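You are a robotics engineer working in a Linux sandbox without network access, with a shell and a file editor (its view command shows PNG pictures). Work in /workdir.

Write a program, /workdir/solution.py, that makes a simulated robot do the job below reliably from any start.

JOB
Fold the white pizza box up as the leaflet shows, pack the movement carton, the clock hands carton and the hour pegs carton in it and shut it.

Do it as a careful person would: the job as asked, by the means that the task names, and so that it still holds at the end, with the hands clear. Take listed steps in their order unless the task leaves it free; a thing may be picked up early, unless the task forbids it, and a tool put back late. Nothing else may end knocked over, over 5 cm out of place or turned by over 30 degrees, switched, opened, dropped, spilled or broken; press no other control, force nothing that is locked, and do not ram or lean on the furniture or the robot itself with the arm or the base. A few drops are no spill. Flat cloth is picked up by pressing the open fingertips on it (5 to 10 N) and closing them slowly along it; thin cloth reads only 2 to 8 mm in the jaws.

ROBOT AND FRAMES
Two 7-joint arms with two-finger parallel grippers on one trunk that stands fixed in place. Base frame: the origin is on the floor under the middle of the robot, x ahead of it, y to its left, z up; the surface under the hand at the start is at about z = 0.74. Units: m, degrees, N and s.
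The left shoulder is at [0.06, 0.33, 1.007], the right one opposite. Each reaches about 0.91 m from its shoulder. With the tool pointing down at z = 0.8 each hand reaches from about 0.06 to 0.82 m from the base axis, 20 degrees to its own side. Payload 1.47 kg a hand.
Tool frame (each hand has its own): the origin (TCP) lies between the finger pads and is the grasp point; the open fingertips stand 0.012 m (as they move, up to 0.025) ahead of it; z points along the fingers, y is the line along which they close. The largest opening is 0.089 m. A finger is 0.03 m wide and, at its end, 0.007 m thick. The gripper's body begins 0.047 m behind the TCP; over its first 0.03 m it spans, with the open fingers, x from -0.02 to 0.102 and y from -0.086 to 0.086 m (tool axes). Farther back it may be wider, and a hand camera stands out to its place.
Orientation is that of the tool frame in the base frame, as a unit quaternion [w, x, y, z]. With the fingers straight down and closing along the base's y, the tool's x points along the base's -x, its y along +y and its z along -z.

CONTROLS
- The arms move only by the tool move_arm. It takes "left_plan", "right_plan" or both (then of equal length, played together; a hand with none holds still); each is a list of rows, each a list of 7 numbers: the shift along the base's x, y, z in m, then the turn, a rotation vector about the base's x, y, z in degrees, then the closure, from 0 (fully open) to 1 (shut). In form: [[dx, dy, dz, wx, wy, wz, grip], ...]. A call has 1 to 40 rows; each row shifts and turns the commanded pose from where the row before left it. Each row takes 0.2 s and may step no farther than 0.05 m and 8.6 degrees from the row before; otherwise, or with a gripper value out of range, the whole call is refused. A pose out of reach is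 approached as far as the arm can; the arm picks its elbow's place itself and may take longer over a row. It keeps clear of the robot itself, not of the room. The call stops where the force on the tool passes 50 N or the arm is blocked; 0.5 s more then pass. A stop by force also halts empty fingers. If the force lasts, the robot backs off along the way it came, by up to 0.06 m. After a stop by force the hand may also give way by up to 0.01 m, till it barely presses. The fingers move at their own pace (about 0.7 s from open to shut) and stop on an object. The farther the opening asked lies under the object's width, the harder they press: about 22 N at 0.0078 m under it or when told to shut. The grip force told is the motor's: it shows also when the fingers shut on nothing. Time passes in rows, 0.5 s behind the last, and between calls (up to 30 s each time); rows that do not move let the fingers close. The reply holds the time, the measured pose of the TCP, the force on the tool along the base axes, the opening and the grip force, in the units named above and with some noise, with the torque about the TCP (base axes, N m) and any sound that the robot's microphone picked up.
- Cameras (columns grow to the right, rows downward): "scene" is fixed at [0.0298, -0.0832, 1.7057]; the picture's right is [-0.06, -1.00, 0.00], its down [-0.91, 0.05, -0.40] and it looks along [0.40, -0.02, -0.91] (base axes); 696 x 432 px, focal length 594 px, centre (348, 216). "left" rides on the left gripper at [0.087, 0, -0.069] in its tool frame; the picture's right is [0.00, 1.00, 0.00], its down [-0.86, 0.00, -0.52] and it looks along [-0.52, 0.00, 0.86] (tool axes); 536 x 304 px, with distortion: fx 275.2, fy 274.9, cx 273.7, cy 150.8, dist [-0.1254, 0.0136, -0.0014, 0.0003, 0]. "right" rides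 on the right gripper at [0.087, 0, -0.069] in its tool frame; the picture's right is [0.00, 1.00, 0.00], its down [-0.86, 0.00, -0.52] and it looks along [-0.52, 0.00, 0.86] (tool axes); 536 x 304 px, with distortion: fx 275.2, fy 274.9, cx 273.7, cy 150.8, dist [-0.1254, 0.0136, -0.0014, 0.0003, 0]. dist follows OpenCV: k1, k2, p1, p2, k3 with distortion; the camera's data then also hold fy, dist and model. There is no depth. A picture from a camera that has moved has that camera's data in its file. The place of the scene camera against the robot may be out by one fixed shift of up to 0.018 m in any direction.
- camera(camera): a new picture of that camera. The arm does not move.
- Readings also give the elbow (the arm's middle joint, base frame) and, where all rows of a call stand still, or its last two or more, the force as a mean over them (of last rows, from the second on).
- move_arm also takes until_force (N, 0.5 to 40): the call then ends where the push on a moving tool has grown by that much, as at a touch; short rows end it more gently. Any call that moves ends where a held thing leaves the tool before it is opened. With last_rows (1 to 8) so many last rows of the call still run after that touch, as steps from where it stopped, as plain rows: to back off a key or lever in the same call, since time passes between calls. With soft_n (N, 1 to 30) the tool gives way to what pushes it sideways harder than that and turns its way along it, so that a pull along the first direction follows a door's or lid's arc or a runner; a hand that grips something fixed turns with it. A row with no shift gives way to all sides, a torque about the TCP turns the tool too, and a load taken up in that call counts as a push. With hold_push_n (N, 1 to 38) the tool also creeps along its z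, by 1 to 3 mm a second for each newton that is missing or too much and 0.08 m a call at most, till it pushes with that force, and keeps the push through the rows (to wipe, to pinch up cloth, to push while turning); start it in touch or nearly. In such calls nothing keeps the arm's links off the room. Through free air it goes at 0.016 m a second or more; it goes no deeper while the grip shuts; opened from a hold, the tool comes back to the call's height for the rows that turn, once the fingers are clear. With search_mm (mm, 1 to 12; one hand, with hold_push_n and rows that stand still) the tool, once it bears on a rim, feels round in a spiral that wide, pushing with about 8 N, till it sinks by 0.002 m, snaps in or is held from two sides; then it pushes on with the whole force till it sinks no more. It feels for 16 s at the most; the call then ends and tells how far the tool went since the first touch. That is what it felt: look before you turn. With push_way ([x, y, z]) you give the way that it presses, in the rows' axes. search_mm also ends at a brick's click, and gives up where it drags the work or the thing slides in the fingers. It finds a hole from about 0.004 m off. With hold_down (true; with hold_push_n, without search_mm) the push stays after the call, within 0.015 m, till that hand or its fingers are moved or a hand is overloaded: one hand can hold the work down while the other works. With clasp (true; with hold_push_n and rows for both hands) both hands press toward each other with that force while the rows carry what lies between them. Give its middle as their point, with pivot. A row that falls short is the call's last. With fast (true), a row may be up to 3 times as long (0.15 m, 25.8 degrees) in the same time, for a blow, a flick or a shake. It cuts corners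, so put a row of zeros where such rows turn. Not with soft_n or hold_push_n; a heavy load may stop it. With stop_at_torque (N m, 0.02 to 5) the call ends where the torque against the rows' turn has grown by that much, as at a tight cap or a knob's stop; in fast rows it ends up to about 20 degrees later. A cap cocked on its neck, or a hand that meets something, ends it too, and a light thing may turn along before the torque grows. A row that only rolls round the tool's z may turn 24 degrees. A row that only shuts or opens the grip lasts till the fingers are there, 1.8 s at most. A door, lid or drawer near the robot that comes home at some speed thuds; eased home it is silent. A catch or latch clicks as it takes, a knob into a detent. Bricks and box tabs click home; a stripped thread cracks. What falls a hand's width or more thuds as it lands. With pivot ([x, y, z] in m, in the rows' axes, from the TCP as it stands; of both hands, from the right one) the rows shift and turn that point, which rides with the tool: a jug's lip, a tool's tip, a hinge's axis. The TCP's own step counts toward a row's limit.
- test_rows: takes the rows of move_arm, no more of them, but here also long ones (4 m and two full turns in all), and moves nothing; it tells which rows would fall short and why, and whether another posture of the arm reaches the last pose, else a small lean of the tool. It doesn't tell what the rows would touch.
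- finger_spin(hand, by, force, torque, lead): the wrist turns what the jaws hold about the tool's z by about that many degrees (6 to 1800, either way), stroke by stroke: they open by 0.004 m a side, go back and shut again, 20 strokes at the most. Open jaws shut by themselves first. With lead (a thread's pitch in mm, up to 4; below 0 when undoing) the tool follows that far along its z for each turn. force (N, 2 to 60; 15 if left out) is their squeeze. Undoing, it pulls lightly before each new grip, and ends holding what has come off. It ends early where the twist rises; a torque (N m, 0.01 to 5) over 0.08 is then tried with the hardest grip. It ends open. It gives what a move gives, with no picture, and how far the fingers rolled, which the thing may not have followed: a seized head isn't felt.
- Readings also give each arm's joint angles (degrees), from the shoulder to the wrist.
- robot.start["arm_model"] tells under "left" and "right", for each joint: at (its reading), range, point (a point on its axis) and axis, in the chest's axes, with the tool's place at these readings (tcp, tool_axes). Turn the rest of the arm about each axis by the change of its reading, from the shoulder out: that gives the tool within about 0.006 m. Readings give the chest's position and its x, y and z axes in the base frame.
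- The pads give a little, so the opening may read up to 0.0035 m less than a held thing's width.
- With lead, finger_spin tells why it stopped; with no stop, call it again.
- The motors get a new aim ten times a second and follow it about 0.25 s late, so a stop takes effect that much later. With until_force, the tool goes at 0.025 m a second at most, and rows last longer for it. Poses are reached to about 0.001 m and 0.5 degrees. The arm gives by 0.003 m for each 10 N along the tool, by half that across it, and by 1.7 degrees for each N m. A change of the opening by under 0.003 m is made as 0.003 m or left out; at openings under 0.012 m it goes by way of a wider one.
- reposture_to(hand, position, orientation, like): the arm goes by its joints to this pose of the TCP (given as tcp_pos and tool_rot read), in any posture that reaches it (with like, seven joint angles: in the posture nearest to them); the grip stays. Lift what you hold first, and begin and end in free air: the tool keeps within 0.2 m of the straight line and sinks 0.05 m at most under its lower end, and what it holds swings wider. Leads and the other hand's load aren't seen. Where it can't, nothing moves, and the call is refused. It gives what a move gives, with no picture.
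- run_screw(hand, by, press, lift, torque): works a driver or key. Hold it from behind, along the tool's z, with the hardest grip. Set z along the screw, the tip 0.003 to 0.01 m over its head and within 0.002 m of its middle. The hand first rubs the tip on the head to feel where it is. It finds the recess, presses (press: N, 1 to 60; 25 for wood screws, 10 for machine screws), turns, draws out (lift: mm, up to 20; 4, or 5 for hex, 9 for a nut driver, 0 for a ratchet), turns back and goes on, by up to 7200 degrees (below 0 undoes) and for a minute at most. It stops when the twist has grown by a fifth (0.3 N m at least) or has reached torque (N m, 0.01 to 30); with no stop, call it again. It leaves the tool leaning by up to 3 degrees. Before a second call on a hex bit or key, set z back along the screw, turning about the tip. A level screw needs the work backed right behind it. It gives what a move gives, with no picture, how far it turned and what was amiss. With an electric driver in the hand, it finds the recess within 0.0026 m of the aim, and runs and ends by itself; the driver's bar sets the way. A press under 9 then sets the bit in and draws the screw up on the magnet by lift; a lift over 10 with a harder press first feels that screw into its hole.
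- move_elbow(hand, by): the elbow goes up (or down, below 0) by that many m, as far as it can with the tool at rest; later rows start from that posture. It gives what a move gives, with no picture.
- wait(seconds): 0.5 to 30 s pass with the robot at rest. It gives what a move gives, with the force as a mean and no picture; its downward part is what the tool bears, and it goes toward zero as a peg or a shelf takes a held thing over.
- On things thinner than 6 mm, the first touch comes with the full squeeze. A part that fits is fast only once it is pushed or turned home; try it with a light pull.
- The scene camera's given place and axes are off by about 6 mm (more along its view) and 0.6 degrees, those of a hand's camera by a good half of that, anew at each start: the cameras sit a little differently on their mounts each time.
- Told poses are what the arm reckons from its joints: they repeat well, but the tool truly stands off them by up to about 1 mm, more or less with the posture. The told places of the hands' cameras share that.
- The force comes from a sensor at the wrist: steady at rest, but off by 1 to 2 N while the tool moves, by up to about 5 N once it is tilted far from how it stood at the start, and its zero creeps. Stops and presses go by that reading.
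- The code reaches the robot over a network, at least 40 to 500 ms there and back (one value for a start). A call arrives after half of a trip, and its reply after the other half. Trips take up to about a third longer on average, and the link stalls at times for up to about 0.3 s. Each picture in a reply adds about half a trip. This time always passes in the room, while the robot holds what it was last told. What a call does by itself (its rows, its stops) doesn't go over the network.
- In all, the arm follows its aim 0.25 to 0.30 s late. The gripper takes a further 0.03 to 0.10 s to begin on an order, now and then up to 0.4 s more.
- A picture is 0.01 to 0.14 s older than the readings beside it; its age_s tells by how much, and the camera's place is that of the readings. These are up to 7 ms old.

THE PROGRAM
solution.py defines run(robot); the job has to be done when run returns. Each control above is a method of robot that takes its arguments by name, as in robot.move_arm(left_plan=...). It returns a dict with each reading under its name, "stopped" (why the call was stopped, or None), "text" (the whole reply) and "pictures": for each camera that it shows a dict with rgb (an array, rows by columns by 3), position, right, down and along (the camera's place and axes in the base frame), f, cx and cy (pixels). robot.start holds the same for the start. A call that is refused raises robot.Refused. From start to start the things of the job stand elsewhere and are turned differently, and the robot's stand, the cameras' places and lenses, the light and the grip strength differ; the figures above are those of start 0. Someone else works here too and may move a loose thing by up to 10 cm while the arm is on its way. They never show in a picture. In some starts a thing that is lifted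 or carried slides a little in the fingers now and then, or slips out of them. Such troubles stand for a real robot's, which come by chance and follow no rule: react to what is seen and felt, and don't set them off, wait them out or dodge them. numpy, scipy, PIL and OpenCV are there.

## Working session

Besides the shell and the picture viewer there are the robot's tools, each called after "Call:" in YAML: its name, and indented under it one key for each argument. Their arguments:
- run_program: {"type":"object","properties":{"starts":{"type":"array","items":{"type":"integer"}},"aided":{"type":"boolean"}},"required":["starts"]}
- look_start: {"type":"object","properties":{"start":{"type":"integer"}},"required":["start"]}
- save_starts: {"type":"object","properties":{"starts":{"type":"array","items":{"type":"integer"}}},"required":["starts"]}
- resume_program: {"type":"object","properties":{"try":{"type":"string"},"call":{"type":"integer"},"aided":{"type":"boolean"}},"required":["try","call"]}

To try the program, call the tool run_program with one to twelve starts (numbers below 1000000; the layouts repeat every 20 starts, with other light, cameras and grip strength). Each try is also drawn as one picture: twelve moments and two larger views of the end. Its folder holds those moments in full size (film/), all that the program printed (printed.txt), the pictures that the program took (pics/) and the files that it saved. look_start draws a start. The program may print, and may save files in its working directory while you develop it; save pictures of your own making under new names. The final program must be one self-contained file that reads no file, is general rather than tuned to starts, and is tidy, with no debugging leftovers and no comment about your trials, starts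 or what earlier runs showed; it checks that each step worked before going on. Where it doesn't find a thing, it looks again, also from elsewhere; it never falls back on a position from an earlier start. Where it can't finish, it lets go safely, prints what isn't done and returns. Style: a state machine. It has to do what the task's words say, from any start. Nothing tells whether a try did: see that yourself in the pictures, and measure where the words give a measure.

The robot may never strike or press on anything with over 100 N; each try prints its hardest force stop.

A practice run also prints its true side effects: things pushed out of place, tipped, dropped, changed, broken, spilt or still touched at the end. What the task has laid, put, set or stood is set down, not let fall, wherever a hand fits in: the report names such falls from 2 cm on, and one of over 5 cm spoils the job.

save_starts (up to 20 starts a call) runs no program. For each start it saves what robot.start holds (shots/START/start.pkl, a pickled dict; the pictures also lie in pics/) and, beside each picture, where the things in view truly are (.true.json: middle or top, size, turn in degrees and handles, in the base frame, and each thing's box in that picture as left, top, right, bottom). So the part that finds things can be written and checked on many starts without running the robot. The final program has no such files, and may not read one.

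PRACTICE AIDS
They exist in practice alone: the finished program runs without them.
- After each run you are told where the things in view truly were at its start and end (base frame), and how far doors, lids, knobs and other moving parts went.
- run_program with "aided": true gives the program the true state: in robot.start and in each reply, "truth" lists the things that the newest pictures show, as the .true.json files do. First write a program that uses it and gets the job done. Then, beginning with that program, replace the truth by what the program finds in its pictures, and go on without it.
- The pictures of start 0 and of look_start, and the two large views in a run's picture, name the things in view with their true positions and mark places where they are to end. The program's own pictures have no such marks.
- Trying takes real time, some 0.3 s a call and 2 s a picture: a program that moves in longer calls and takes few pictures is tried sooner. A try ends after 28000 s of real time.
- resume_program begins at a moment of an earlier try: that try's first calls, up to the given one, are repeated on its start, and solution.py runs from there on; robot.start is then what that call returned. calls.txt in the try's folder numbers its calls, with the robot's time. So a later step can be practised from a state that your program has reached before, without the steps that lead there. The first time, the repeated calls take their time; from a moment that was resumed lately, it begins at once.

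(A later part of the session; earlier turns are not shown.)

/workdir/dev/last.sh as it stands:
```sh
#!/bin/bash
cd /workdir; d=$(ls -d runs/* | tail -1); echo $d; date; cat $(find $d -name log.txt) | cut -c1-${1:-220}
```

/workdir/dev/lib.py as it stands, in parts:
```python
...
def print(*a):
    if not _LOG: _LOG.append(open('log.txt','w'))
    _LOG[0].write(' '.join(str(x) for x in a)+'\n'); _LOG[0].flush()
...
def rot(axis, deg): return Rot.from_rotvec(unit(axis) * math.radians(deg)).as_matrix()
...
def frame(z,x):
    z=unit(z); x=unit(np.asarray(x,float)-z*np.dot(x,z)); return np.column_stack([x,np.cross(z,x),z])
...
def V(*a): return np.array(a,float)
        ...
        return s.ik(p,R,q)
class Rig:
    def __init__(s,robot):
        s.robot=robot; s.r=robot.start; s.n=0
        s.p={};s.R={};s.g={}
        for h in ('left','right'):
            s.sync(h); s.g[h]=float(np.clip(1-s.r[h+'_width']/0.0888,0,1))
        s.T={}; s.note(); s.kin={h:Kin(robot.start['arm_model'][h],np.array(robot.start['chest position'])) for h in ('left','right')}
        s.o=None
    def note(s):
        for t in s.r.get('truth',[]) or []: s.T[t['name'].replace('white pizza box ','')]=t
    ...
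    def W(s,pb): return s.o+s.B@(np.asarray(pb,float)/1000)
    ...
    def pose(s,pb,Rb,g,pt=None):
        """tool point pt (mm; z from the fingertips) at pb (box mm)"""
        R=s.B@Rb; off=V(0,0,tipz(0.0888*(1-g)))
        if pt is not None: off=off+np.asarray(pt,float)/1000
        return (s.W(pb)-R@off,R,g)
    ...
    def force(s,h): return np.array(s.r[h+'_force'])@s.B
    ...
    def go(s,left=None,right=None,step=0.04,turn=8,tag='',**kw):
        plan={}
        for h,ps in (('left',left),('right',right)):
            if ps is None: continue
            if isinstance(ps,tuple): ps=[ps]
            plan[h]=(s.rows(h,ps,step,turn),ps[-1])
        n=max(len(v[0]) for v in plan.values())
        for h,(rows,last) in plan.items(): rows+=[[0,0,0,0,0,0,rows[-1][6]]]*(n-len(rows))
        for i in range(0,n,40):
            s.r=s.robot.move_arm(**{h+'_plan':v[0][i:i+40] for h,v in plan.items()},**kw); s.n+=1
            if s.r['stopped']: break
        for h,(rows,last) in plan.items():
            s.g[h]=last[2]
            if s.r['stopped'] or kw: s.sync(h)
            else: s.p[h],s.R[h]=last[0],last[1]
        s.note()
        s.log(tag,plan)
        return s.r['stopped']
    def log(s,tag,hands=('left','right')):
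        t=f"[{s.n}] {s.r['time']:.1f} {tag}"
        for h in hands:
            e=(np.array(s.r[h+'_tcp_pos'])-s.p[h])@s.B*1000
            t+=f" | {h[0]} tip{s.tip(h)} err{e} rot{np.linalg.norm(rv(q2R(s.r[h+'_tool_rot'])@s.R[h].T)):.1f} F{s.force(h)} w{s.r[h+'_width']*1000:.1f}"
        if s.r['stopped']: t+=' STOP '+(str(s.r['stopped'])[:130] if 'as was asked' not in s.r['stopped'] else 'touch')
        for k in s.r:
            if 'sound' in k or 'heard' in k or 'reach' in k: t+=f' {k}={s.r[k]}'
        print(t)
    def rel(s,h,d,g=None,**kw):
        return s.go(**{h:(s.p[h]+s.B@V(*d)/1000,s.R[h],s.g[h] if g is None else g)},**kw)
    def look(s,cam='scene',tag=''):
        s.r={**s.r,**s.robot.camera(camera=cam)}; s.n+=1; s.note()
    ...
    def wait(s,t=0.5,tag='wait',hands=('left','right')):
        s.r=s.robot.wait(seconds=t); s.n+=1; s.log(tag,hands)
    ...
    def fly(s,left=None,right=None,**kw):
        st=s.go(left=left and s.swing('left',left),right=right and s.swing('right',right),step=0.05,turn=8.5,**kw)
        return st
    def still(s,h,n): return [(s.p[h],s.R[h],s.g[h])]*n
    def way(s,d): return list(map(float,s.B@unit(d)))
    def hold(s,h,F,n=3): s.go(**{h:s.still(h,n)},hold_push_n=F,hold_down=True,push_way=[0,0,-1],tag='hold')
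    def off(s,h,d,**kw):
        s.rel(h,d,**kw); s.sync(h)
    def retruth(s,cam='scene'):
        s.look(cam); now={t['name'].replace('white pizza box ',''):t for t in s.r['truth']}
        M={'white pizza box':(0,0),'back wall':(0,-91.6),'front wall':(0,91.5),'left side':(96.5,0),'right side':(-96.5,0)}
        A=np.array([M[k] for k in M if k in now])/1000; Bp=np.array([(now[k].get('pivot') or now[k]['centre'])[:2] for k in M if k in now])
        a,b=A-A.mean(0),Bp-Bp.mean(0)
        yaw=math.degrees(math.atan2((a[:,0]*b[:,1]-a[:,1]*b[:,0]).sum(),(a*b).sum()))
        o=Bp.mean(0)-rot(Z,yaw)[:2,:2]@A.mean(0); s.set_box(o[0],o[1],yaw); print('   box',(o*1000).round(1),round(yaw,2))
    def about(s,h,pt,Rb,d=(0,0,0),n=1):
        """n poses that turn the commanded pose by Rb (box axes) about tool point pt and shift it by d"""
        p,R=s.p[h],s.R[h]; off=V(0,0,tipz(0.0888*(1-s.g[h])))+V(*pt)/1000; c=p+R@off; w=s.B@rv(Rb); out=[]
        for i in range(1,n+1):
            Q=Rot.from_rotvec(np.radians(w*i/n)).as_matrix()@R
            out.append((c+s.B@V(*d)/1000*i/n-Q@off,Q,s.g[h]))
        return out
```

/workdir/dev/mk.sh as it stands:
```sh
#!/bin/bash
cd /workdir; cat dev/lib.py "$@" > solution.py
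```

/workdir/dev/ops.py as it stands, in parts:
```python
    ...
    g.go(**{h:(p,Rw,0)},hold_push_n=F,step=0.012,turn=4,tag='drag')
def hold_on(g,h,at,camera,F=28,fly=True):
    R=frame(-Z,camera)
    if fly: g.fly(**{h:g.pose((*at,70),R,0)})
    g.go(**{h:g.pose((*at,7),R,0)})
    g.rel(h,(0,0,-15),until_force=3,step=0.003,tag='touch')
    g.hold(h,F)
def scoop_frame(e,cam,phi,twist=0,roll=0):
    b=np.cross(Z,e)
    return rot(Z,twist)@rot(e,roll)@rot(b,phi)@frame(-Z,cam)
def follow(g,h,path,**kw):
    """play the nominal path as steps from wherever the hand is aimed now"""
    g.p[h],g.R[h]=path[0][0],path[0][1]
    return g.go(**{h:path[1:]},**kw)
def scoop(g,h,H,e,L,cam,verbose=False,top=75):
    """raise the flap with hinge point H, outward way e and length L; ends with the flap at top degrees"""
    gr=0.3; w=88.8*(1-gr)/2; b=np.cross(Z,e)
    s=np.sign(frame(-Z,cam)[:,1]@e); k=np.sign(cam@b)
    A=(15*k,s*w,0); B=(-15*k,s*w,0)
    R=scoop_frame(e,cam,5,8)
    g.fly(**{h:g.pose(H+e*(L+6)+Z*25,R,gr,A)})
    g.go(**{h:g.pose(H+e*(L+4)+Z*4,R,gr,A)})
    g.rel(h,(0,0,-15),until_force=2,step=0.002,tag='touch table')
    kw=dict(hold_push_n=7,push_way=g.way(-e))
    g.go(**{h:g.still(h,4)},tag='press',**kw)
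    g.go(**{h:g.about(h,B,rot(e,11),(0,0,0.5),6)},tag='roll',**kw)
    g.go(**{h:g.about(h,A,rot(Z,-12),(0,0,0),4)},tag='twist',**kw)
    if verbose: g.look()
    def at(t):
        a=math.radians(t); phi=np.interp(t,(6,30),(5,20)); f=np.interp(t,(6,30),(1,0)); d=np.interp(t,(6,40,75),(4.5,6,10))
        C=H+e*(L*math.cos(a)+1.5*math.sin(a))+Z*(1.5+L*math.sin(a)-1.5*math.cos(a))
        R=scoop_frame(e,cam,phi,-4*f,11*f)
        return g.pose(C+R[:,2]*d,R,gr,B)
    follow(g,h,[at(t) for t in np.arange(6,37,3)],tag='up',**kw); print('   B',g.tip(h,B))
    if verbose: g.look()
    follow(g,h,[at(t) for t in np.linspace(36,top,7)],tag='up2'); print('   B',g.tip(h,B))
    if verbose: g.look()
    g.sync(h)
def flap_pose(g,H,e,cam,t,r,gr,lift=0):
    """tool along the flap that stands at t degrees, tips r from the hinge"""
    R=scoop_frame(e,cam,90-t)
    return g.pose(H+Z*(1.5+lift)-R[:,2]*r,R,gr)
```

```bash
cd /workdir; dev/last.sh 150 | grep -v -e 'look scene' -e 'box \['
```

```text
runs/019_start0
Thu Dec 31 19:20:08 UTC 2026
[2] 32.8  | r tip[25.1 -8.7 29. ] err[ -7.5  -2.4 -12.9] rot0.6 F[0.3 0.1 0.1] w88.8
[3] 35.2  | r tip[  59.6 -299.9  251. ] err[-0.4  0.1  1. ] rot0.3 F[0.  0.1 0. ] w88.8
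[4] 36.6  | l tip[-107.5   -0.3   20.1] err[ 9.8 -0.4  3.7] rot14.9 F[-0.1  0.1 -0.3] w35.6 left hand out of reach, approached as far as the arm can=r
[5] 38.0 close | l tip[-105.8   -1.7   23. ] err[11.  -1.8  6.9] rot14.4 F[0.9 0.3 4.9] w7.6 left hand out of reach, approached as far as the arm can=
[6] 40.1 over 90 | l tip[-90.7  -0.7  35.8] err[11.9 -0.7  5.9] rot14.3 F[ 1.7 -0.5  4.5] w3.6
   M -0.25
[8] 42.5 back | l tip[-110.9   -3.8   31.8] err[ 6.2 -3.6 11.6] rot15.0 F[-5.1  3.  14.3] w3.1
   M -0.114
[9] 44.7 open | l tip[-111.    -3.4   32.9] err[ 6.6 -3.2 11.7] rot14.9 F[-0.1  0.4 -0.3] w44.0
[11] 47.3 wait | l tip[-111.    -3.4   33. ] err[0.  0.  0.1] rot0.0 F[-0.2  0.3 -0.2] w44.0
=== bent 101.2 hold 0 rest 50.6 50.6
[14] 48.4  | l tip[-112.6   -2.8   32.3] err[ 4.3 -2.6 15.4] rot14.3 F[-0.2  0.3 -0.5] w36.1 left hand out of reach, approached as far as the arm can=
[15] 49.2 close | l tip[-111.9   -3.1   33.5] err[ 4.8 -3.  16.9] rot14.1 F[0.5 0.9 2.3] w3.9 left hand out of reach, approached as far as the arm can
[16] 51.2 over 90 | l tip[-98.6  -3.4  43.7] err[ 3.9 -3.3 15.6] rot14.1 F[-0.6 -0.3  0.2] w3.6
   M -0.201
[17] 56.8 wait | l tip[-97.9  -3.   43.9] err[ 4.6 -2.8 15.8] rot14.0 F[-0.3 -0.7  0.3] w3.6
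   M -0.196
[19] 59.1 back | l tip[-113.2   -4.3   37.6] err[ 4.2 -4.  19.3] rot15.5 F[-1.5  0.6  3.9] w3.1
   M -0.06
[20] 60.8 open | l tip[-113.6   -4.1   38.5] err[ 4.1 -3.8 19.2] rot15.4 F[-0.2  0.3 -0.4] w44.0
[22] 63.5 wait | l tip[-113.6   -4.1   38.5] err[0. 0. 0.] rot0.0 F[ 0.1  0.3 -0.4] w44.0
=== bent 95.6 hold 5 rest 52.8 52.8
[25] 65.1  | l tip[-115.5   -3.1   37.8] err[ 0.1 -2.7 19.9] rot12.6 F[ 0.1  0.4 -0.2] w36.1 left hand out of reach, approached as far as the arm can=
[26] 66.0 close | l tip[-115.4   -3.1   37.4] err[ 0.1 -2.7 19.8] rot12.6 F[-0.1  0.2 -0.3] w3.6 left hand out of reach, approached as far as the arm 
[27] 67.9 over 90 | l tip[-101.9   -3.3   46.8] err[-0.1 -2.9 20.4] rot12.6 F[-0.2 -0.1 -0.1] w3.9
   M -0.095
[28] 73.5 wait | l tip[-101.8   -3.2   46.7] err[ 0.2 -2.8 20.3] rot12.8 F[-0.1 -0.1 -0.2] w3.9
   M -0.051
[29] 79.0 wait | l tip[-101.8   -3.2   46.7] err[ 0.2 -2.8 20.3] rot12.8 F[-0.1 -0.1  0. ] w3.9
   M -0.07
[30] 84.6 wait | l tip[-101.8   -3.2   46.7] err[ 0.2 -2.8 20.3] rot12.8 F[ 0.2 -0.5 -0.1] w3.9
   M -0.02
[32] 86.9 back | l tip[-114.1   -3.6   39.1] err[ 3.4 -3.2 22.5] rot15.8 F[ 0.3  0.2 -0.6] w3.1 left hand out of reach, approached as far as the arm c
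   M 0.017
[33] 88.2 open | l tip[-115.6   -3.6   40. ] err[ 2.4 -3.2 22.5] rot15.8 F[-0.  -0.1 -0.4] w44.0
[35] 90.8 wait | l tip[-115.6   -3.6   40. ] err[0. 0. 0.] rot0.0 F[-0.1  0.  -0.5] w44.0
=== bent 74.0 hold 15 rest 52.8 52.8
[38] 92.5  | l tip[-124.8   -4.7   39.3] err[-9.  -4.2 21.5] rot13.0 F[ 0.   0.  -0.4] w36.1 left hand out of reach, approached as far as the arm can=
[39] 93.8 close | l tip[-124.7   -4.6   39. ] err[-9.  -4.1 21.4] rot13.0 F[-0.  -0.1 -0.3] w2.8 left hand out of reach, approached as far as the arm 
[40] 95.5 over 115 | l tip[-113.7   -5.5   47.9] err[0. 0. 0.] rot0.0 F[-0.4 -0.2  0.2] w0.0 STOP stopped in row 6 (left hand): the held thing left th
   M -0.055
[42] 98.0 back | l tip[-106.3    0.3   23.3] err[ 0.3  0.2 -0.4] rot0.3 F[ 0.3 -0.  -0.2] w0.0
   M 0.047
[43] 99.3 open | l tip[-107.    -0.3   25.5] err[ 0.1 -0.4  1. ] rot0.3 F[ 0.8 -0.4  1.8] w44.5
[45] 102.0 wait | l tip[-107.1   -0.2   25.3] err[-0.1  0.  -0.2] rot0.0 F[ 0.6 -0.7  1.7] w44.5
=== bent 52.8 hold 0 rest 24.5 24.2
[48] 103.6  | l tip[-93.8  -0.7  23.1] err[22.6 -0.2  6.3] rot13.1 F[0.4 1.1 1.9] w35.3 left hand out of reach, approached as far as the arm can=row 1
[49] 105.0 close | l tip[-93.8  -0.5  22.7] err[22.5  0.   5.8] rot12.6 F[-0.1  0.2 -0.4] w0.0 left hand out of reach, approached as far as the arm ca
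[50] 107.8 over 115 | l tip[-68.4  -0.3  33.1] err[22.6  0.2  6.6] rot12.9 F[-0.2 -0.5  0.1] w0.0
   M -0.039
[51] 113.3 wait | l tip[-68.4  -0.3  33.1] err[22.5  0.2  6.6] rot12.9 F[-0.1 -0.6  0.2] w0.0
   M -0.039
[53] 115.7 back | l tip[-88.3  -0.5  27.9] err[23.3  0.1  5.9] rot12.8 F[-0.2  0.  -0.2] w0.0
   M -0.049
[54] 116.9 open | l tip[-89.3  -0.2  29. ] err[22.6  0.3  6.1] rot12.8 F[-0.2  0.  -0.1] w44.5
[56] 119.6 wait | l tip[-89.3  -0.2  29. ] err[0. 0. 0.] rot0.0 F[ 0.1 -0.  -0.1] w44.5
=== bent 39.7 hold 5 rest 39.7 39.7
[59] 121.0  | l tip[-98.9  -1.4  24.1] err[18.1 -1.   7.6] rot14.3 F[0.4 0.2 1.8] w35.3 left hand out of reach, approached as far as the arm can=row 3
[60] 122.5 close | l tip[-99.   -0.6  23.4] err[18.1 -0.3  6.9] rot14.5 F[ 0.1  0.4 -0.1] w0.0 left hand out of reach, approached as far as the arm ca
[61] 125.7 over 130 | l tip[-67.   -1.3  32.1] err[18.2 -0.8  7.3] rot14.4 F[-0.4 -0.8  0.4] w0.0
   M -0.092
[63] 128.8 back | l tip[-88.9  -1.2  32.5] err[18.  -0.9  7.2] rot14.6 F[-0.  -0.2  0.2] w0.0
   M -0.012
[64] 130.9 open | l tip[-89.2  -1.4  33.4] err[17.5 -1.2  7.3] rot14.6 F[ 0.1 -0.1  0.3] w44.0
[66] 133.6 wait | l tip[-89.1  -1.3  33.4] err[0.1 0.1 0. ] rot0.0 F[-0.  -0.1  0.4] w44.0
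=== bent 39.7 hold 0 rest 39.7 39.7
[69] 135.4  | l tip[-101.    -0.8   23.6] err[16.5 -0.6  7.4] rot15.9 F[0.4 0.4 2. ] w34.7 left hand out of reach, approached as far as the arm can=ro
[70] 136.3 close | l tip[-101.4   -0.6   23. ] err[16.2 -0.3  6.7] rot15.9 F[-0.1  0.1  0. ] w0.0 left hand out of reach, approached as far as the arm
[71] 139.4 over 130 | l tip[-68.9  -0.7  31.7] err[16.7 -0.4  6.3] rot16.0 F[-0.2 -0.6  0.3] w0.0
   M -0.065
[72] 145.0 wait | l tip[-69.   -0.6  31.5] err[16.6 -0.3  6.2] rot15.8 F[-0.3 -0.5  0.5] w0.0
   M -0.11
[74] 147.5 back | l tip[-91.   -0.2  32.5] err[16.5  0.2  7.1] rot16.1 F[-0.1 -0.2  0.2] w0.0
   M -0.027
[75] 148.8 open | l tip[-91.   -0.3  33.3] err[16.4 -0.   7.1] rot16.1 F[-0.3 -0.1  0.2] w44.0
[77] 151.5 wait | l tip[-91.   -0.3  33.3] err[0. 0. 0.] rot0.0 F[-0.1 -0.3  0.3] w44.0
=== bent 39.3 hold 5 rest 39.3 39.3
[80] 153.3  | l tip[-102.4   -0.6   23. ] err[15.6 -0.5  7. ] rot17.0 F[1.  0.2 1.4] w34.7 left hand out of reach, approached as far as the arm can=ro
[81] 154.8 close | l tip[-102.9   -0.4   22.6] err[15.2 -0.3  6.5] rot17.1 F[0.  0.2 0. ] w0.0 left hand out of reach, approached as far as the arm ca
[82] 158.1 over 142 | l tip[-66.1  -0.6  29.6] err[15.  -0.5  6.7] rot16.6 F[-0.6 -0.6  0.4] w0.0
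   M -0.114
[84] 160.6 back | l tip[-87.6  -0.3  33.8] err[15.  -0.2  6.6] rot16.6 F[-0.7 -0.1  0.1] w0.0
   M -0.128
[85] 161.8 open | l tip[-87.1  -0.2  34.5] err[15.2 -0.2  6.5] rot16.5 F[-0.3 -0.4  0.2] w44.0
[87] 164.5 wait | l tip[-87.1  -0.2  34.5] err[0. 0. 0.] rot0.0 F[-0.3 -0.3  0.3] w44.0
=== bent 39.0 hold 0 rest 39.0 39.0
```

```bash
cd /workdir; grep -m3 'out of reach' runs/019_start0/log.txt | cut -c130-700; cat > dev/e2.py <<'E'
def ang(g,name,cams=('left','scene','right')):
    for c in cams:
        g.r={**g.r,**g.robot.camera(camera=c)}; g.n+=1
        for t in g.r['truth']:
            if t['name'].endswith(name): return t['now']
def run(robot):
    g=Rig(robot); g.retruth(); h='left'; g.g['right']=0
    H=V(-96.5,0,0); e=-X; cam=-Y
    g.off('right',(0,0,40)); g.fly(right=g.pose((60,-300,250),frame(-Z,X),0))
    T=lambda: (np.array(g.r['left_ft_torque'])+np.cross(np.array(g.r['left_tcp_pos'])-g.W(H+Z*1.5),g.r['left_force']))@g.B[:,1]
    t0=65; p=flap_pose(g,H,e,cam,t0,26,1); g.go(**{h:(p[0],p[1],0.3)}); g.go(**{h:p},tag='close')
    lift=0.5+0.7*max(0,g.force(h)[2])
    def to(t1):
        nonlocal t0
        g.go(**{h:[flap_pose(g,H,e,cam,t,26,1,lift) for t in np.linspace(t0,t1,int(abs(t1-t0)/8)+2)[1:]]+[flap_pose(g,H,e,cam,t1,26,1,lift)]*2},tag=f'to {t1}'); t0=t1
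        print('   M',round(T(),3),'angle',ang(g,'right side'))
    for t in (90,110,125,110,95,80,65,125,140): to(t)
    for i in range(2): g.wait(3,hands=[h]); print('   M',round(T(),3))
    for t in (120,105,90): to(t)
    p=flap_pose(g,H,e,cam,90,26,1,lift); g.go(**{h:(p[0],p[1],0.5)},tag='open')
    print('rest',ang(g,'right side')); g.wait(5); print('rest',ang(g,'right side'))
E
dev/mk.sh dev/ops.py dev/e2.py
```

```text
 far as the arm can=row 1 (row 1: the arm would meet the other arm; short by 0.005 m and 7.0 degrees)
s far as the arm can=row 1 (row 1: the arm would meet the other arm; short by 0.005 m and 7.0 degrees)
s far as the arm can=row 1 (row 1: the arm would meet the other arm; short by 0.017 m and 7.0 degrees)
```

Call:
resume_program:
  try: "018_start0"
  call: 25
  aided: true

```text
start 0: the program ran to its end; ended at 72 s after 35 calls; force stops 0; side effects: none; picture: runs/020_start0/film.png
truly, at the start (base frame, m): white pizza box middle [0.423, -0.136, 0.741], turned -174.0 degrees; movement carton middle [0.559, 0.179, 0.763], turned 100.0 degrees; white pizza box inside top [0.423, -0.138, 0.743], turned -174.0 degrees; clock hands carton middle [0.475, 0.163, 0.76], turned 100.0 degrees; hour pegs carton middle [0.401, 0.15, 0.761], turned 100.0 degrees; box folding leaflet middle [0.672, -0.198, 0.873], turned -84.0 degrees; white pizza box left side middle [0.543, -0.123, 0.741], turned to 0.0 degrees (shut 90.0, open 0.0); white pizza box left back ear middle [0.556, -0.238, 0.741], turned to 0.0 degrees (shut 90.0, open 0.0); white pizza box back wall middle [0.436, -0.252, 0.741], turned to -0.0 degrees (shut 90.0, open 0.0); white pizza box left front ear middle [0.53, -0.006, 0.741], turned to -0.0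 degrees (shut 90.0, open 0.0); order goods board middle [0.48, 0.164, 0.746], turned 100.0 degrees; white pizza box front wall middle [0.41, -0.021, 0.741], turned to -0.0 degrees (shut 90.0, open 0.0); white pizza box left lid wing middle [0.559, -0.353, 0.741], turned to 0.0 degrees (shut 90.0, open 0.0); white pizza box wall top middle [0.407, 0.007, 0.741], turned to -0.0 degrees (shut 90.0, open 0.0); white pizza box lid middle [0.449, -0.362, 0.741], turned to 0.0 degrees (shut 90.0, open 0.0); white pizza box right side middle [0.303, -0.15, 0.741], turned to 0.0 degrees (shut 90.0, open 0.0)
truly, at the end (base frame, m): white pizza box middle [0.416, -0.153, 0.741], turned -173.0 degrees; movement carton middle [0.559, 0.179, 0.763], turned 100.0 degrees; white pizza box inside top [0.416, -0.155, 0.743], turned -173.0 degrees; clock hands carton middle [0.475, 0.163, 0.76], turned 100.0 degrees; white pizza box right side middle [0.299, -0.166, 0.754], turned to 31.4 degrees (shut 90.0, open 0.0); white pizza box right back ear middle [0.313, -0.281, 0.754], turned to 0.0 degrees (shut 90.0, open 0.0); white pizza box right front ear middle [0.286, -0.05, 0.754], turned to 0.0 degrees (shut 90.0, open 0.0); white pizza box back wall middle [0.429, -0.268, 0.741], turned to -0.0 degrees (shut 90.0, open 0.0); white pizza box front wall middle [0.403, -0.037, 0.742], turned to 0.0 degrees (shut 90.0, open 0.0); white pizza box wall top middle [0.399, -0.01, 0.742], turned to 0.0 degrees (shut 90.0, open 0.0); white pizza box inner wall middle [0.396, 0.017, 0.742], turned to -0.0 degrees (shut 90.0, open 0.0); white pizza box right lid wing middle [0.332, -0.395, 0.742], turned to 0.1 degrees (shut 90.0, open 0.0); white pizza box left side middle [0.536, -0.139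, 0.742], turned to 0.0 degrees (shut 90.0, open 0.0); white pizza box lid flap middle [0.455, -0.484, 0.742], turned to 0.0 degrees (shut 90.0, open 0.0); white pizza box lid middle [0.442, -0.379, 0.741], turned to 0.0 degrees (shut 90.0, open 0.0); white pizza box left lid wing middle [0.553, -0.369, 0.742], turned to 0.0 degrees (shut 90.0, open 0.0)
truly, parts that move: white pizza box left side turns from 90 (shut) to 0 (open) degrees: 0 at the start, 0 to 0 on the way, 0 at the end; white pizza box left back ear turns from 90 (shut) to 0 (open) degrees: 0 at the start, 0 to 0 on the way, 0 at the end; white pizza box back wall turns from 90 (shut) to 0 (open) degrees: -0 at the start, -0 to -0 on the way, -0 at the end; white pizza box left front ear turns from 90 (shut) to 0 (open) degrees: -0 at the start, -0 to 0.1 on the way, 0.1 at the end; white pizza box front wall turns from 90 (shut) to 0 (open) degrees: -0 at the start, -0 to 0.1 on the way, 0 at the end; white pizza box left lid wing turns from 90 (shut) to 0 (open) degrees: 0 at the start, 0 to 0 on the way, 0 at the end; white pizza box wall top turns from 90 (shut) to 0 (open) degrees: -0 at the start, -0 to -0 on the way, 0 at the end; white pizza box lid turns from 90 (shut) to 0 (open) degrees: 0 at the start, 0 to 0 on the way, 0 at the end
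```

```bash
cd /workdir; dev/last.sh 150 | grep -v -e 'look scene' -e 'box \['
```

```text
runs/020_start0
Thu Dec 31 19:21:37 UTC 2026
[2] 32.8  | r tip[25.1 -8.7 29. ] err[ -7.5  -2.4 -12.9] rot0.6 F[0.3 0.1 0.1] w88.8
[3] 35.2  | r tip[  59.6 -299.9  251. ] err[-0.4  0.1  1. ] rot0.3 F[0.  0.1 0. ] w88.8
[4] 36.1  | l tip[-109.1   -0.2   28. ] err[ 0.1 -0.2 -0.6] rot0.1 F[ 0.   0.2 -0.4] w62.7
[5] 37.5 close | l tip[-106.9   -0.5   25.7] err[ 0.4 -0.6  1. ] rot0.2 F[-0.4  1.1  2.4] w5.9
[6] 39.3 to 90 | l tip[-97.7  -1.9  34.7] err[-1.3 -1.9  5.5] rot0.1 F[-3.3  2.2  9.7] w6.7
   M -0.39 angle 56.3
[8] 41.1 to 110 | l tip[-90.6  -4.   36.7] err[-2.8 -3.9  9.1] rot0.3 F[-4.9  0.3 15.3] w8.4
   M -0.589 angle 57.6
[10] 42.6 to 125 | l tip[-84.9  -4.5  39.7] err[-3.  -4.4 15.2] rot0.7 F[-6.2  4.8 27.9] w8.7
   M -1.09 angle 63.1
[12] 44.2 to 110 | l tip[-90.2  -3.7  32.9] err[-2.4 -3.7  5.3] rot0.4 F[-3.5 -2.3  9.5] w8.4
   M -0.442 angle 47.7
[14] 45.7 to 95 | l tip[-93.6  -0.4  29.3] err[ 0.7 -0.5  0.2] rot0.2 F[-1.3 -0.8  2.8] w6.4
   M -0.187 angle 39.8
[16] 47.2 to 80 | l tip[-100.6    0.1   28.6] err[ 0.3 -0.1 -0.4] rot0.4 F[0.  0.3 0. ] w4.5
   M -0.035 angle 37.6
[18] 48.8 to 65 | l tip[-107.    -0.1   26.5] err[ 0.4 -0.3 -0.5] rot0.4 F[-0.   0.5  0.2] w3.6
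   M -0.073 angle 34.0
[20] 50.9 to 125 | l tip[-89.9   0.1  28.5] err[0. 0. 0.] rot0.0 F[-0.2 -0.3 -0.1] w0.0 STOP stopped in row 6 (left hand): the held thing left the too
   M -0.047 angle 31.4
[22] 53.0 to 140 | l tip[-77.    0.5  20. ] err[-0.3  0.5 -0.4] rot0.3 F[-0.5 -0.7  0.1] w0.0
   M -0.07 angle 31.4
[24] 56.7 wait | l tip[-77.    0.4  20.3] err[-0.4  0.4 -0.1] rot0.3 F[-0.5 -0.7  0.2] w0.0
   M -0.084
[25] 60.3 wait | l tip[-77.    0.4  20.3] err[-0.4  0.4 -0.1] rot0.3 F[-0.5 -0.8  0.1] w0.0
   M -0.082
[26] 61.9 to 120 | l tip[-83.9   0.5  26.3] err[-0.5  0.4  0.1] rot0.1 F[-0.  -0.4  0.1] w0.0
   M -0.023 angle 31.4
[28] 63.5 to 105 | l tip[-89.9   0.2  28.8] err[-0.1  0.2 -0. ] rot0.1 F[-0.1 -0.2  0.1] w0.0
   M -0.022 angle 31.4
[30] 65.0 to 90 | l tip[-97.2   0.1  29.8] err[-0.6  0.   0.2] rot0.1 F[ 0.1 -0.  -0.1] w0.0
   M 0.024 angle 31.4
[32] 66.4 open | l tip[-97.1   0.2  30.5] err[-0.6  0.1 -0. ] rot0.1 F[ 0.2 -0.1 -0.1] w44.5
rest 31.4
[34] 72.1 wait | l tip[-97.1   0.2  30.5] err[-0.6  0.1 -0. ] rot0.1 F[ 0.1 -0.2 -0.1] w44.5 | r tip[  59.9 -299.5  250.5] err[-0.   0.5  0.5] rot0.3 
rest 31.4
```

```bash
cd /workdir; python - <<'E'
import re
s=open('dev/lib.py').read()
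s=s.replace("""        s.log(tag,plan)
        return s.r['stopped']""","""        s.log(tag,plan)
        for k in s.r:
            if 'out of reach' in k and s.strict: raise Stop(k+' '+str(s.r[k]))
        if s.r['stopped'] and 'as was asked' not in s.r['stopped'] and s.strict: raise Stop(s.r['stopped'])
        return s.r['stopped']""")
s=s.replace("class Rig:\n","class Stop(Exception): pass\nclass Rig:\n    strict=True\n")
s=s.replace("""            if 'sound' in k or 'heard' in k or 'reach' in k: t+=f' {k}={s.r[k]}'""","""            if 'sound' in k or 'heard' in k or 'reach' in k: t+=f'\\n      !! {k}={s.r[k]}'""")
s+='''
    def ang(s,*names,cams=('scene','left','right')):
        got={}
        for c in cams:
            s.r={**s.r,**s.robot.camera(camera=c)}; s.n+=1
            for t in s.r['truth']:
                if 'now' in t: got[t['name'].replace('white pizza box ','')]=t['now']
            if all(n in got for n in names): break
        print('   angles',{''.join(w[0] for w in k.split()) if k!='lid' else k:v for k,v in got.items() if abs(v)>0.5})
        return [got.get(n) for n in names]
def run(robot):
    try: main(robot)
    except Stop as e: print('STOPPED',e)
'''
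open('dev/lib.py','w').write(s)
s=open('dev/ops.py').read()
s=s[:s.index('def scoop(')]+'''
def scoop(g,h,H,e,L,cam,lean=20,F=7):
    """raise the flap with hinge point H, outward way e and length L to 36 degrees; gives the hinge as felt"""
    gr=0.3; w=88.8*(1-gr)/2; b=np.cross(Z,e)
    s=np.sign(frame(-Z,cam)[:,1]@e); k=np.sign(cam@b)
    A=(15*k,s*w,0); B=(-15*k,s*w,0)
    R=scoop_frame(e,cam,5,8)
    g.fly(**{h:g.pose(H+e*(L+6)+Z*25,R,gr,A)})
    g.go(**{h:g.pose(H+e*(L+4)+Z*4,R,gr,A)})
    g.rel(h,(0,0,-15),until_force=2,step=0.002,tag='touch table')
    kw=dict(hold_push_n=F,push_way=g.way(-e))
    g.go(**{h:g.still(h,4)},tag='press',**kw)
    g.go(**{h:g.about(h,B,rot(e,11),(0,0,0.5),6)},tag='roll',**kw)
    g.go(**{h:g.about(h,A,rot(Z,-12),(0,0,0),4)},tag='twist',**kw)
    def corner(t):
        a=math.radians(t); return H+e*(L*math.cos(a)+1.5*math.sin(a))+Z*(1.5+L*math.sin(a)-1.5*math.cos(a))
    t0=math.degrees(5.1/L)
    def at(t):
        phi=np.interp(t,(t0,30),(5,lean)); f=np.interp(t,(t0,30),(1,0)); d=np.interp(t,(t0,36),(4.5,6))
        R=scoop_frame(e,cam,phi,-4*f,11*f)
        return g.pose(corner(t)+R[:,2]*d,R,gr,B)
    follow(g,h,[at(t) for t in np.linspace(t0,36,11)],tag='up',**kw)
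    tip=g.tip(h,(0,s*w,0)); want=corner(36)+scoop_frame(e,cam,lean)[:,2]*6
    print('   felt offset',tip-want)
    g.p[h]=g.p[h]-0.0006*np.array(g.r[h+'_force'])
    return H+e*((tip-want)@e)+b*((tip-H)@b)
def arc_pose(g,H,e,L,cam,t,lean,gr,soft=0):
    """outer pad's tip bears on the flap at t degrees"""
    w=88.8*(1-gr)/2; s=np.sign(frame(-Z,cam)[:,1]@e); a=math.radians(t)
    d=e*math.cos(a)+Z*math.sin(a); n=Z*math.cos(a)-e*math.sin(a)
    R=scoop_frame(e,cam,lean); P=H+Z*1.5-n*1.5+n*soft
    k=np.interp(t,(36,90-lean),(6,11))
    tip=P+d*L+R[:,2]*k if t<90-lean else P+d*(L-11)
    return g.pose(tip,R,gr,(0,s*w,0)),tip
def arc(g,h,H,e,L,cam,t0,top,lean=20,g0=0.3):
    ts=np.linspace(t0,top,int((top-t0)/8)+2)[1:]
    gr=lambda t: float(np.interp(t,(70,115),(g0,0.7)))
    g.go(**{h:[arc_pose(g,H,e,L,cam,t,lean,gr(t),3.5)[0] for t in ts]},tag=f'arc {top}')
    s=np.sign(frame(-Z,cam)[:,1]@e); tip=g.tip(h,(0,s*g.r[h+'_width']*500,0))-H-Z*1.5
    t=math.degrees(math.atan2(tip[2],tip@e)+math.asin(1.5/math.hypot(tip[2],tip@e)))
    print('   reckoned angle',round(t,1)); return t
'''
open('dev/ops.py','w').write(s)
E
cat > dev/e2.py <<'E'
def main(robot):
    g=Rig(robot); g.retruth(); h='left'; g.g['right']=0
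    H=V(-96.5,0,0); e=-X; cam=-Y; L=49.1
    H=scoop(g,h,H,e,L,cam,lean=12); t0=36; g0=0.3
    for top in (125,135,145):
        arc(g,h,H,e,L,cam,t0,top,12,g0); g.ang('right side')
        g.off(h,(-15,0,40)); rest,=g.ang('right side')
        t0=rest-15; g0=0.7
        if top<145:
            p,_=arc_pose(g,H,e,L,cam,t0,12,0.7); g.go(left=(p[0]+Z*0.02,p[1],0.7)); g.go(left=p)
    g.wait(5); g.ang('right side'); g.retruth()
E
dev/mk.sh dev/ops.py dev/e2.py
```

```text
(no output)
```

Call:
resume_program:
  try: "015_start0"
  call: 10
  aided: true

```text
start 0: the program ran to its end; ended at 30 s after 9 calls; force stops 0; side effects: set box is still touched; set box right side is still touched; picture: runs/021_start0/film.png
truly, at the start (base frame, m): white pizza box middle [0.423, -0.136, 0.741], turned -174.0 degrees; movement carton middle [0.559, 0.179, 0.763], turned 100.0 degrees; white pizza box inside top [0.423, -0.138, 0.743], turned -174.0 degrees; clock hands carton middle [0.475, 0.163, 0.76], turned 100.0 degrees; hour pegs carton middle [0.401, 0.15, 0.761], turned 100.0 degrees; box folding leaflet middle [0.672, -0.198, 0.873], turned -84.0 degrees; white pizza box left side middle [0.543, -0.123, 0.741], turned to 0.0 degrees (shut 90.0, open 0.0); white pizza box left back ear middle [0.556, -0.238, 0.741], turned to 0.0 degrees (shut 90.0, open 0.0); white pizza box back wall middle [0.436, -0.252, 0.741], turned to -0.0 degrees (shut 90.0, open 0.0); white pizza box left front ear middle [0.53, -0.006, 0.741], turned to -0.0 degrees (shut 90.0, open 0.0); order goods board middle [0.48, 0.164, 0.746], turned 100.0 degrees; white pizza box front wall middle [0.41, -0.021, 0.741], turned to -0.0 degrees (shut 90.0, open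 0.0); white pizza box left lid wing middle [0.559, -0.353, 0.741], turned to 0.0 degrees (shut 90.0, open 0.0); white pizza box wall top middle [0.407, 0.007, 0.741], turned to -0.0 degrees (shut 90.0, open 0.0); white pizza box lid middle [0.449, -0.362, 0.741], turned to 0.0 degrees (shut 90.0, open 0.0); white pizza box right side middle [0.303, -0.15, 0.741], turned to 0.0 degrees (shut 90.0, open 0.0)
truly, at the end (base frame, m): white pizza box middle [0.379, -0.158, 0.741], turned -173.0 degrees; movement carton middle [0.559, 0.179, 0.763], turned 100.0 degrees; white pizza box inside top [0.379, -0.16, 0.743], turned -173.0 degrees; clock hands carton middle [0.475, 0.163, 0.76], turned 100.0 degrees; hour pegs carton middle [0.401, 0.15, 0.761], turned 100.0 degrees; white pizza box right side middle [0.286, -0.169, 0.766], turned to 96.6 degrees (shut 90.0, open 0.0); white pizza box left side middle [0.499, -0.143, 0.742], turned to 0.0 degrees (shut 90.0, open 0.0); white pizza box right front ear middle [0.271, -0.053, 0.766], turned to 0.0 degrees (shut 90.0, open 0.0); white pizza box back wall middle [0.392, -0.273, 0.741], turned to 0.0 degrees (shut 90.0, open 0.0); white pizza box front wall middle [0.365, -0.043, 0.742], turned to 0.0 degrees (shut 90.0, open 0.0); white pizza box right back ear middle [0.299, -0.284, 0.766], turned to 0.0 degrees (shut 90.0, open 0.0); white pizza box left back ear middle [0.512, -0.258, 0.742], turned to 0.0 degrees (shut 90.0, open 0.0); white pizza box left front ear middle [0.485, -0.027, 0.742], turned to 0.0 degrees (shut 90.0, open 0.0); white pizza box wall top middle [0.361, -0.015, 0.742], turned to -0.0 degrees (shut 90.0, open 0.0); white pizza box inner wall middle [0.358, 0.012, 0.742], turned to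 -0.0 degrees (shut 90.0, open 0.0); white pizza box lid middle [0.406, -0.384, 0.742], turned to -0.0 degrees (shut 90.0, open 0.0)
truly, parts that move: white pizza box left side turns from 90 (shut) to 0 (open) degrees: 0 at the start, 0 to 0 on the way, 0 at the end; white pizza box left back ear turns from 90 (shut) to 0 (open) degrees: 0 at the start, 0 to 0 on the way, 0 at the end; white pizza box back wall turns from 90 (shut) to 0 (open) degrees: -0 at the start, -0 to -0 on the way, 0 at the end; white pizza box left front ear turns from 90 (shut) to 0 (open) degrees: -0 at the start, -0 to -0 on the way, 0 at the end; white pizza box front wall turns from 90 (shut) to 0 (open) degrees: -0 at the start, -0 to -0 on the way, 0 at the end; white pizza box left lid wing turns from 90 (shut) to 0 (open) degrees: 0 at the start, 0 to 0 on the way, 0 at the end; white pizza box wall top turns from 90 (shut) to 0 (open) degrees: -0 at the start, -0 to -0 on the way, -0 at the end; white pizza box lid turns from 90 (shut) to 0 (open) degrees: 0 at the start, 0 to 0 on the way, -0 at the end
```

```bash
cd /workdir; dev/last.sh 170
```

```text
runs/021_start0
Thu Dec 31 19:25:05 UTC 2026
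[1] look scene  ([0.377, -0.159, 0.741], -173.0, 0) {}
   box [ 377.  -158.6] 6.88
[2] 17.2  | l tip[-124.2   18.3   27.5] err[-1.1 -0.9 -0.3] rot0.2 F[-0.4 -0.1  0. ] w62.7
[3] 18.1  | l tip[-121.6   18.1    7. ] err[-0.6 -1.   0.2] rot0.2 F[-0.  -0.2  0.1] w62.7
[4] 19.4 touch table | l tip[-121.7   18.7    3.3] err[0. 0. 0.] rot0.0 F[ 0.1 -0.3  0.4] w62.7 STOP touch
[5] 20.9 press | l tip[-114.8   18.3    3. ] err[0. 0. 0.] rot0.0 F[-5.9  0.   0.5] w64.1
[6] 22.7 roll | l tip[-114.1   18.5    5.1] err[0. 0. 0.] rot0.0 F[-5.9 -2.2 -1.8] w64.1
[7] 24.1 twist | l tip[-112.4   13.1    5.3] err[0. 0. 0.] rot0.0 F[-8.1  0.1 -1.1] w64.4
[8] 26.8 up | l tip[-104.9   15.7   27.3] err[0. 0. 0.] rot0.0 F[-7.4  0.7 -2. ] w64.4
   felt offset [ 0.4 15.8 -1.3]
[9] 29.6 arc 125 | l tip[-77.7  15.1  42.6] err[-18.2  -0.8   8.2] rot0.3 F[-4.4 -0.5 -0.3] w27.2
      !! left hand out of reach, approached as far as the arm can=row 11 (row 11: the arm would meet the other arm; short by 0.003 m and 0.0 degrees)
STOPPED left hand out of reach, approached as far as the arm can row 11 (row 11: the arm would meet the other arm; short by 0.003 m and 0.0 degrees)
```

```bash
cd /workdir; python - <<'E'
s=open('dev/ops.py').read()
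a=s.index('def hold_on'); b=s.index('def scoop_frame')
s=s[:a]+'''def lean_frame(way,deg,cam):
    return rot(np.cross(Z,way),deg)@frame(-Z,cam)
def hold_on(g,h,at,R,F=25,fly=True,z=3):
    if fly: g.fly(**{h:g.pose((*at,75),R,1)})
    g.go(**{h:g.pose((*at,z+12),R,1)})
    g.rel(h,(0,0,-20),until_force=3,step=0.004,tag='touch')
    g.hold(h,F)
'''+s[b:]
open('dev/ops.py','w').write(s)
s=open('dev/lib.py').read()
s=s.replace("""        print(t)
""","""        print(t)
        with open('joints.txt','a') as f: f.write(repr((tag,s.r['left_joint angles'],s.r['right_joint angles'],[str(s.r[k]) for k in s.r if 'out of reach' in k],s.r['stopped']))+'\\n')
""",1)
open('dev/lib.py','w').write(s)
E
cat > dev/e2.py <<'E'
def main(robot):
    g=Rig(robot); g.retruth(); h='left'; g.g['right']=0
    g.off('right',(0,0,40)); hold_on(g,'right',(20,0),lean_frame(V(1,-1,0),30,V(1,1,0)))
    H=V(-96.5,0,0); e=-X; cam=-Y; L=49.1
    H=scoop(g,h,H,e,L,cam,lean=12); t0=36; g0=0.3
    for top in (125,135,145):
        arc(g,h,H,e,L,cam,t0,top,12,g0); g.ang('right side')
        g.off(h,(-15,0,40)); rest,=g.ang('right side')
        t0=rest-15; g0=0.7
        if top<145:
            p,_=arc_pose(g,H,e,L,cam,t0,12,0.7); g.go(left=(p[0]+Z*0.02,p[1],0.7)); g.go(left=p)
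    g.wait(5); g.ang('right side'); g.retruth()
E
dev/mk.sh dev/ops.py dev/e2.py
```

```text
(no output)
```

Call:
resume_program:
  try: "015_start0"
  call: 10
  aided: true

```text
start 0: the program ran to its end; ended at 42 s after 20 calls; force stops 0; side effects: set box is still touched; picture: runs/022_start0/film.png
truly, at the start (base frame, m): white pizza box middle [0.423, -0.136, 0.741], turned -174.0 degrees; movement carton middle [0.559, 0.179, 0.763], turned 100.0 degrees; white pizza box inside top [0.423, -0.138, 0.743], turned -174.0 degrees; clock hands carton middle [0.475, 0.163, 0.76], turned 100.0 degrees; hour pegs carton middle [0.401, 0.15, 0.761], turned 100.0 degrees; box folding leaflet middle [0.672, -0.198, 0.873], turned -84.0 degrees; white pizza box left side middle [0.543, -0.123, 0.741], turned to 0.0 degrees (shut 90.0, open 0.0); white pizza box left back ear middle [0.556, -0.238, 0.741], turned to 0.0 degrees (shut 90.0, open 0.0); white pizza box back wall middle [0.436, -0.252, 0.741], turned to -0.0 degrees (shut 90.0, open 0.0); white pizza box left front ear middle [0.53, -0.006, 0.741], turned to -0.0 degrees (shut 90.0, open 0.0); order goods board middle [0.48, 0.164, 0.746], turned 100.0 degrees; white pizza box front wall middle [0.41, -0.021, 0.741], turned to -0.0 degrees (shut 90.0, open 0.0); white pizza box left lid wing middle [0.559, -0.353, 0.741], turned to 0.0 degrees (shut 90.0, open 0.0); white pizza box wall top middle [0.407, 0.007, 0.741], turned to -0.0 degrees (shut 90.0, open 0.0); white pizza box lid middle [0.449, -0.362, 0.741], turned to 0.0 degrees (shut 90.0, open 0.0); white pizza box right side middle [0.303, -0.15, 0.741], turned to 0.0 degrees (shut 90.0, open 0.0)
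truly, at the end (base frame, m): white pizza box middle [0.383, -0.158, 0.741], turned -173.0 degrees; movement carton middle [0.559, 0.179, 0.763], turned 100.0 degrees; white pizza box inside top [0.383, -0.16, 0.743], turned -173.0 degrees; clock hands carton middle [0.475, 0.163, 0.76], turned 100.0 degrees; hour pegs carton middle [0.401, 0.15, 0.761], turned 100.0 degrees; white pizza box right side middle [0.262, -0.172, 0.741], turned to -0.0 degrees (shut 90.0, open 0.0); white pizza box left side middle [0.503, -0.144, 0.742], turned to 0.0 degrees (shut 90.0, open 0.0); white pizza box right front ear middle [0.249, -0.055, 0.742], turned to 0.0 degrees (shut 90.0, open 0.0); white pizza box back wall middle [0.396, -0.274, 0.741], turned to 0.0 degrees (shut 90.0, open 0.0); white pizza box front wall middle [0.369, -0.043, 0.742], turned to 0.0 degrees (shut 90.0, open 0.0); white pizza box right back ear middle [0.276, -0.287, 0.742], turned to 0.1 degrees (shut 90.0, open 0.0); white pizza box left back ear middle [0.516, -0.259, 0.742], turned to 0.0 degrees (shut 90.0, open 0.0); white pizza box wall top middle [0.366, -0.015, 0.742], turned to -0.0 degrees (shut 90.0, open 0.0); white pizza box left front ear middle [0.489, -0.028, 0.742], turned to 0.0 degrees (shut 90.0, open 0.0); white pizza box inner wall middle [0.363, 0.012, 0.742], turned to -0.0 degrees (shut 90.0, open 0.0); white pizza box lid middle [0.409, -0.384, 0.742], turned to -0.0 degrees (shut 90.0, open 0.0)
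truly, parts that move: white pizza box left side turns from 90 (shut) to 0 (open) degrees: 0 at the start, 0 to 0 on the way, 0 at the end; white pizza box left back ear turns from 90 (shut) to 0 (open) degrees: 0 at the start, 0 to 0 on the way, 0 at the end; white pizza box back wall turns from 90 (shut) to 0 (open) degrees: -0 at the start, -0 to -0 on the way, 0 at the end; white pizza box left front ear turns from 90 (shut) to 0 (open) degrees: -0 at the start, -0 to -0 on the way, 0 at the end; white pizza box front wall turns from 90 (shut) to 0 (open) degrees: -0 at the start, -0 to -0 on the way, 0 at the end; white pizza box left lid wing turns from 90 (shut) to 0 (open) degrees: 0 at the start, 0 to 0 on the way, 0 at the end; white pizza box wall top turns from 90 (shut) to 0 (open) degrees: -0 at the start, -0 to -0 on the way, -0 at the end; white pizza box lid turns from 90 (shut) to 0 (open) degrees: 0 at the start, 0 to 0 on the way, -0 at the end
```

```bash
cd /workdir; dev/last.sh 170
```

```text
runs/022_start0
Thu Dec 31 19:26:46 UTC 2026
[1] look scene  ([0.377, -0.159, 0.741], -173.0, 0) {}
   box [ 377.  -158.6] 6.88
[2] 16.0  | r tip[26.3 -7.9 28.6] err[ -6.3  -2.1 -13.3] rot0.8 F[-0.3  0.4  0.4] w88.8
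[3] 18.2  | r tip[20.8 -0.3 75.2] err[ 0.8 -0.4  0.2] rot0.4 F[ 0.6  0.1 -0.9] w0.0
[4] 19.3  | r tip[20.4 -0.6 15.2] err[ 0.5 -0.7  0.1] rot0.4 F[ 0.5  0.6 -0.8] w0.0
[5] 20.8 touch | r tip[20.4 -0.3  5.3] err[0. 0. 0.] rot0.0 F[0.3 0.5 0.8] w0.0 STOP touch
[6] 22.0 hold | r tip[20.7 -0.5  3.6] err[0. 0. 0.] rot0.0 F[-6.8 -1.8 25.1] w0.0
[7] 24.1  | l tip[-123.5   18.4   27.6] err[-0.4 -0.8 -0.2] rot0.2 F[ 0.2 -0.3 -0.1] w62.7
[8] 25.1  | l tip[-121.8   18.7    7.1] err[-0.8 -0.4  0.3] rot0.2 F[-0.1  0.   0.1] w62.7
[9] 26.6 touch table | l tip[-121.2   18.8    3.3] err[0. 0. 0.] rot0.0 F[ 0.3 -0.   0.3] w62.7 STOP touch
[10] 28.0 press | l tip[-113.5   18.9    3.3] err[0. 0. 0.] rot0.0 F[-4.2  0.3  0.8] w63.6
[11] 29.8 roll | l tip[-107.8   19.     6.4] err[0. 0. 0.] rot0.0 F[-4.4  0.   1.4] w64.1
[12] 31.3 twist | l tip[-108.5   13.3    5.8] err[0. 0. 0.] rot0.0 F[-8.8  1.3  1.2] w64.7
[13] 33.9 up | l tip[-78.9  15.1  29.8] err[0. 0. 0.] rot0.0 F[-0.  -0.2 -0.4] w62.7
   felt offset [26.4 14.9  0.8]
[14] 36.9 arc 125 | l tip[-34.   14.8  33.9] err[-0.4 -0.  -0.4] rot0.4 F[-0.3  0.   0.1] w26.9
   reckoned angle 130.0
   angles {}
[16] 38.1  | l tip[-48.9  14.6  73.2] err[-0.3 -0.2 -1.1] rot0.4 F[-0.2 -0.4 -0.2] w26.9
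   angles {}
[18] 39.4  | l tip[-102.8   15.     6.4] err[0.1 0.  2. ] rot0.3 F[0.2 1.1 3.2] w26.9
[19] 40.5  | l tip[-100.6   12.    -1.8] err[ 2.  -2.8 13.5] rot0.8 F[ 1.1  7.2 23.5] w31.1
[20] 41.6 arc 135 | l tip[-104.4   15.7    9.9] err[0. 0. 0.] rot0.0 F[-0.2  0.1  0.1] w25.5 STOP stopped in row 4 (left hand): the held thing left the tool; the commande
STOPPED stopped in row 4 (left hand): the held thing left the tool; the commanded pose is now the measured one
```

```bash
cd /workdir; python - <<'E'
s=open('dev/ops.py').read()
s=s.replace("def hold_on(g,h,at,R,F=25,fly=True,z=3):","def hold_on(g,h,at,R,push=V(0,0,0),F=30,fly=True,z=3):")
s=s.replace("""    g.hold(h,F)
""","""    g.hold(h,F,2)
    for i in range(2):
        d=(g.force(h)-push)*V(1,1,0)
        if np.linalg.norm(d)<1.5: break
        p=(g.p[h]+g.B@d*0.00055,g.R[h],1)
        g.go(**{h:[p,p]},hold_push_n=F,hold_down=True,push_way=[0,0,-1],tag='trim')
""")
s=s.replace("""    print('   felt offset',tip-want)
""","""    print('   felt offset',tip-want)
    if g.force(h)@e<2: raise Stop('flap lost')
""")
open('dev/ops.py','w').write(s)
E
sed -i 's/lean_frame(V(1,-1,0),30,V(1,1,0)))/lean_frame(V(1,-1,0),30,V(1,1,0)),3*X)/' dev/e2.py; dev/mk.sh dev/ops.py dev/e2.py
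```

```text
(no output)
```

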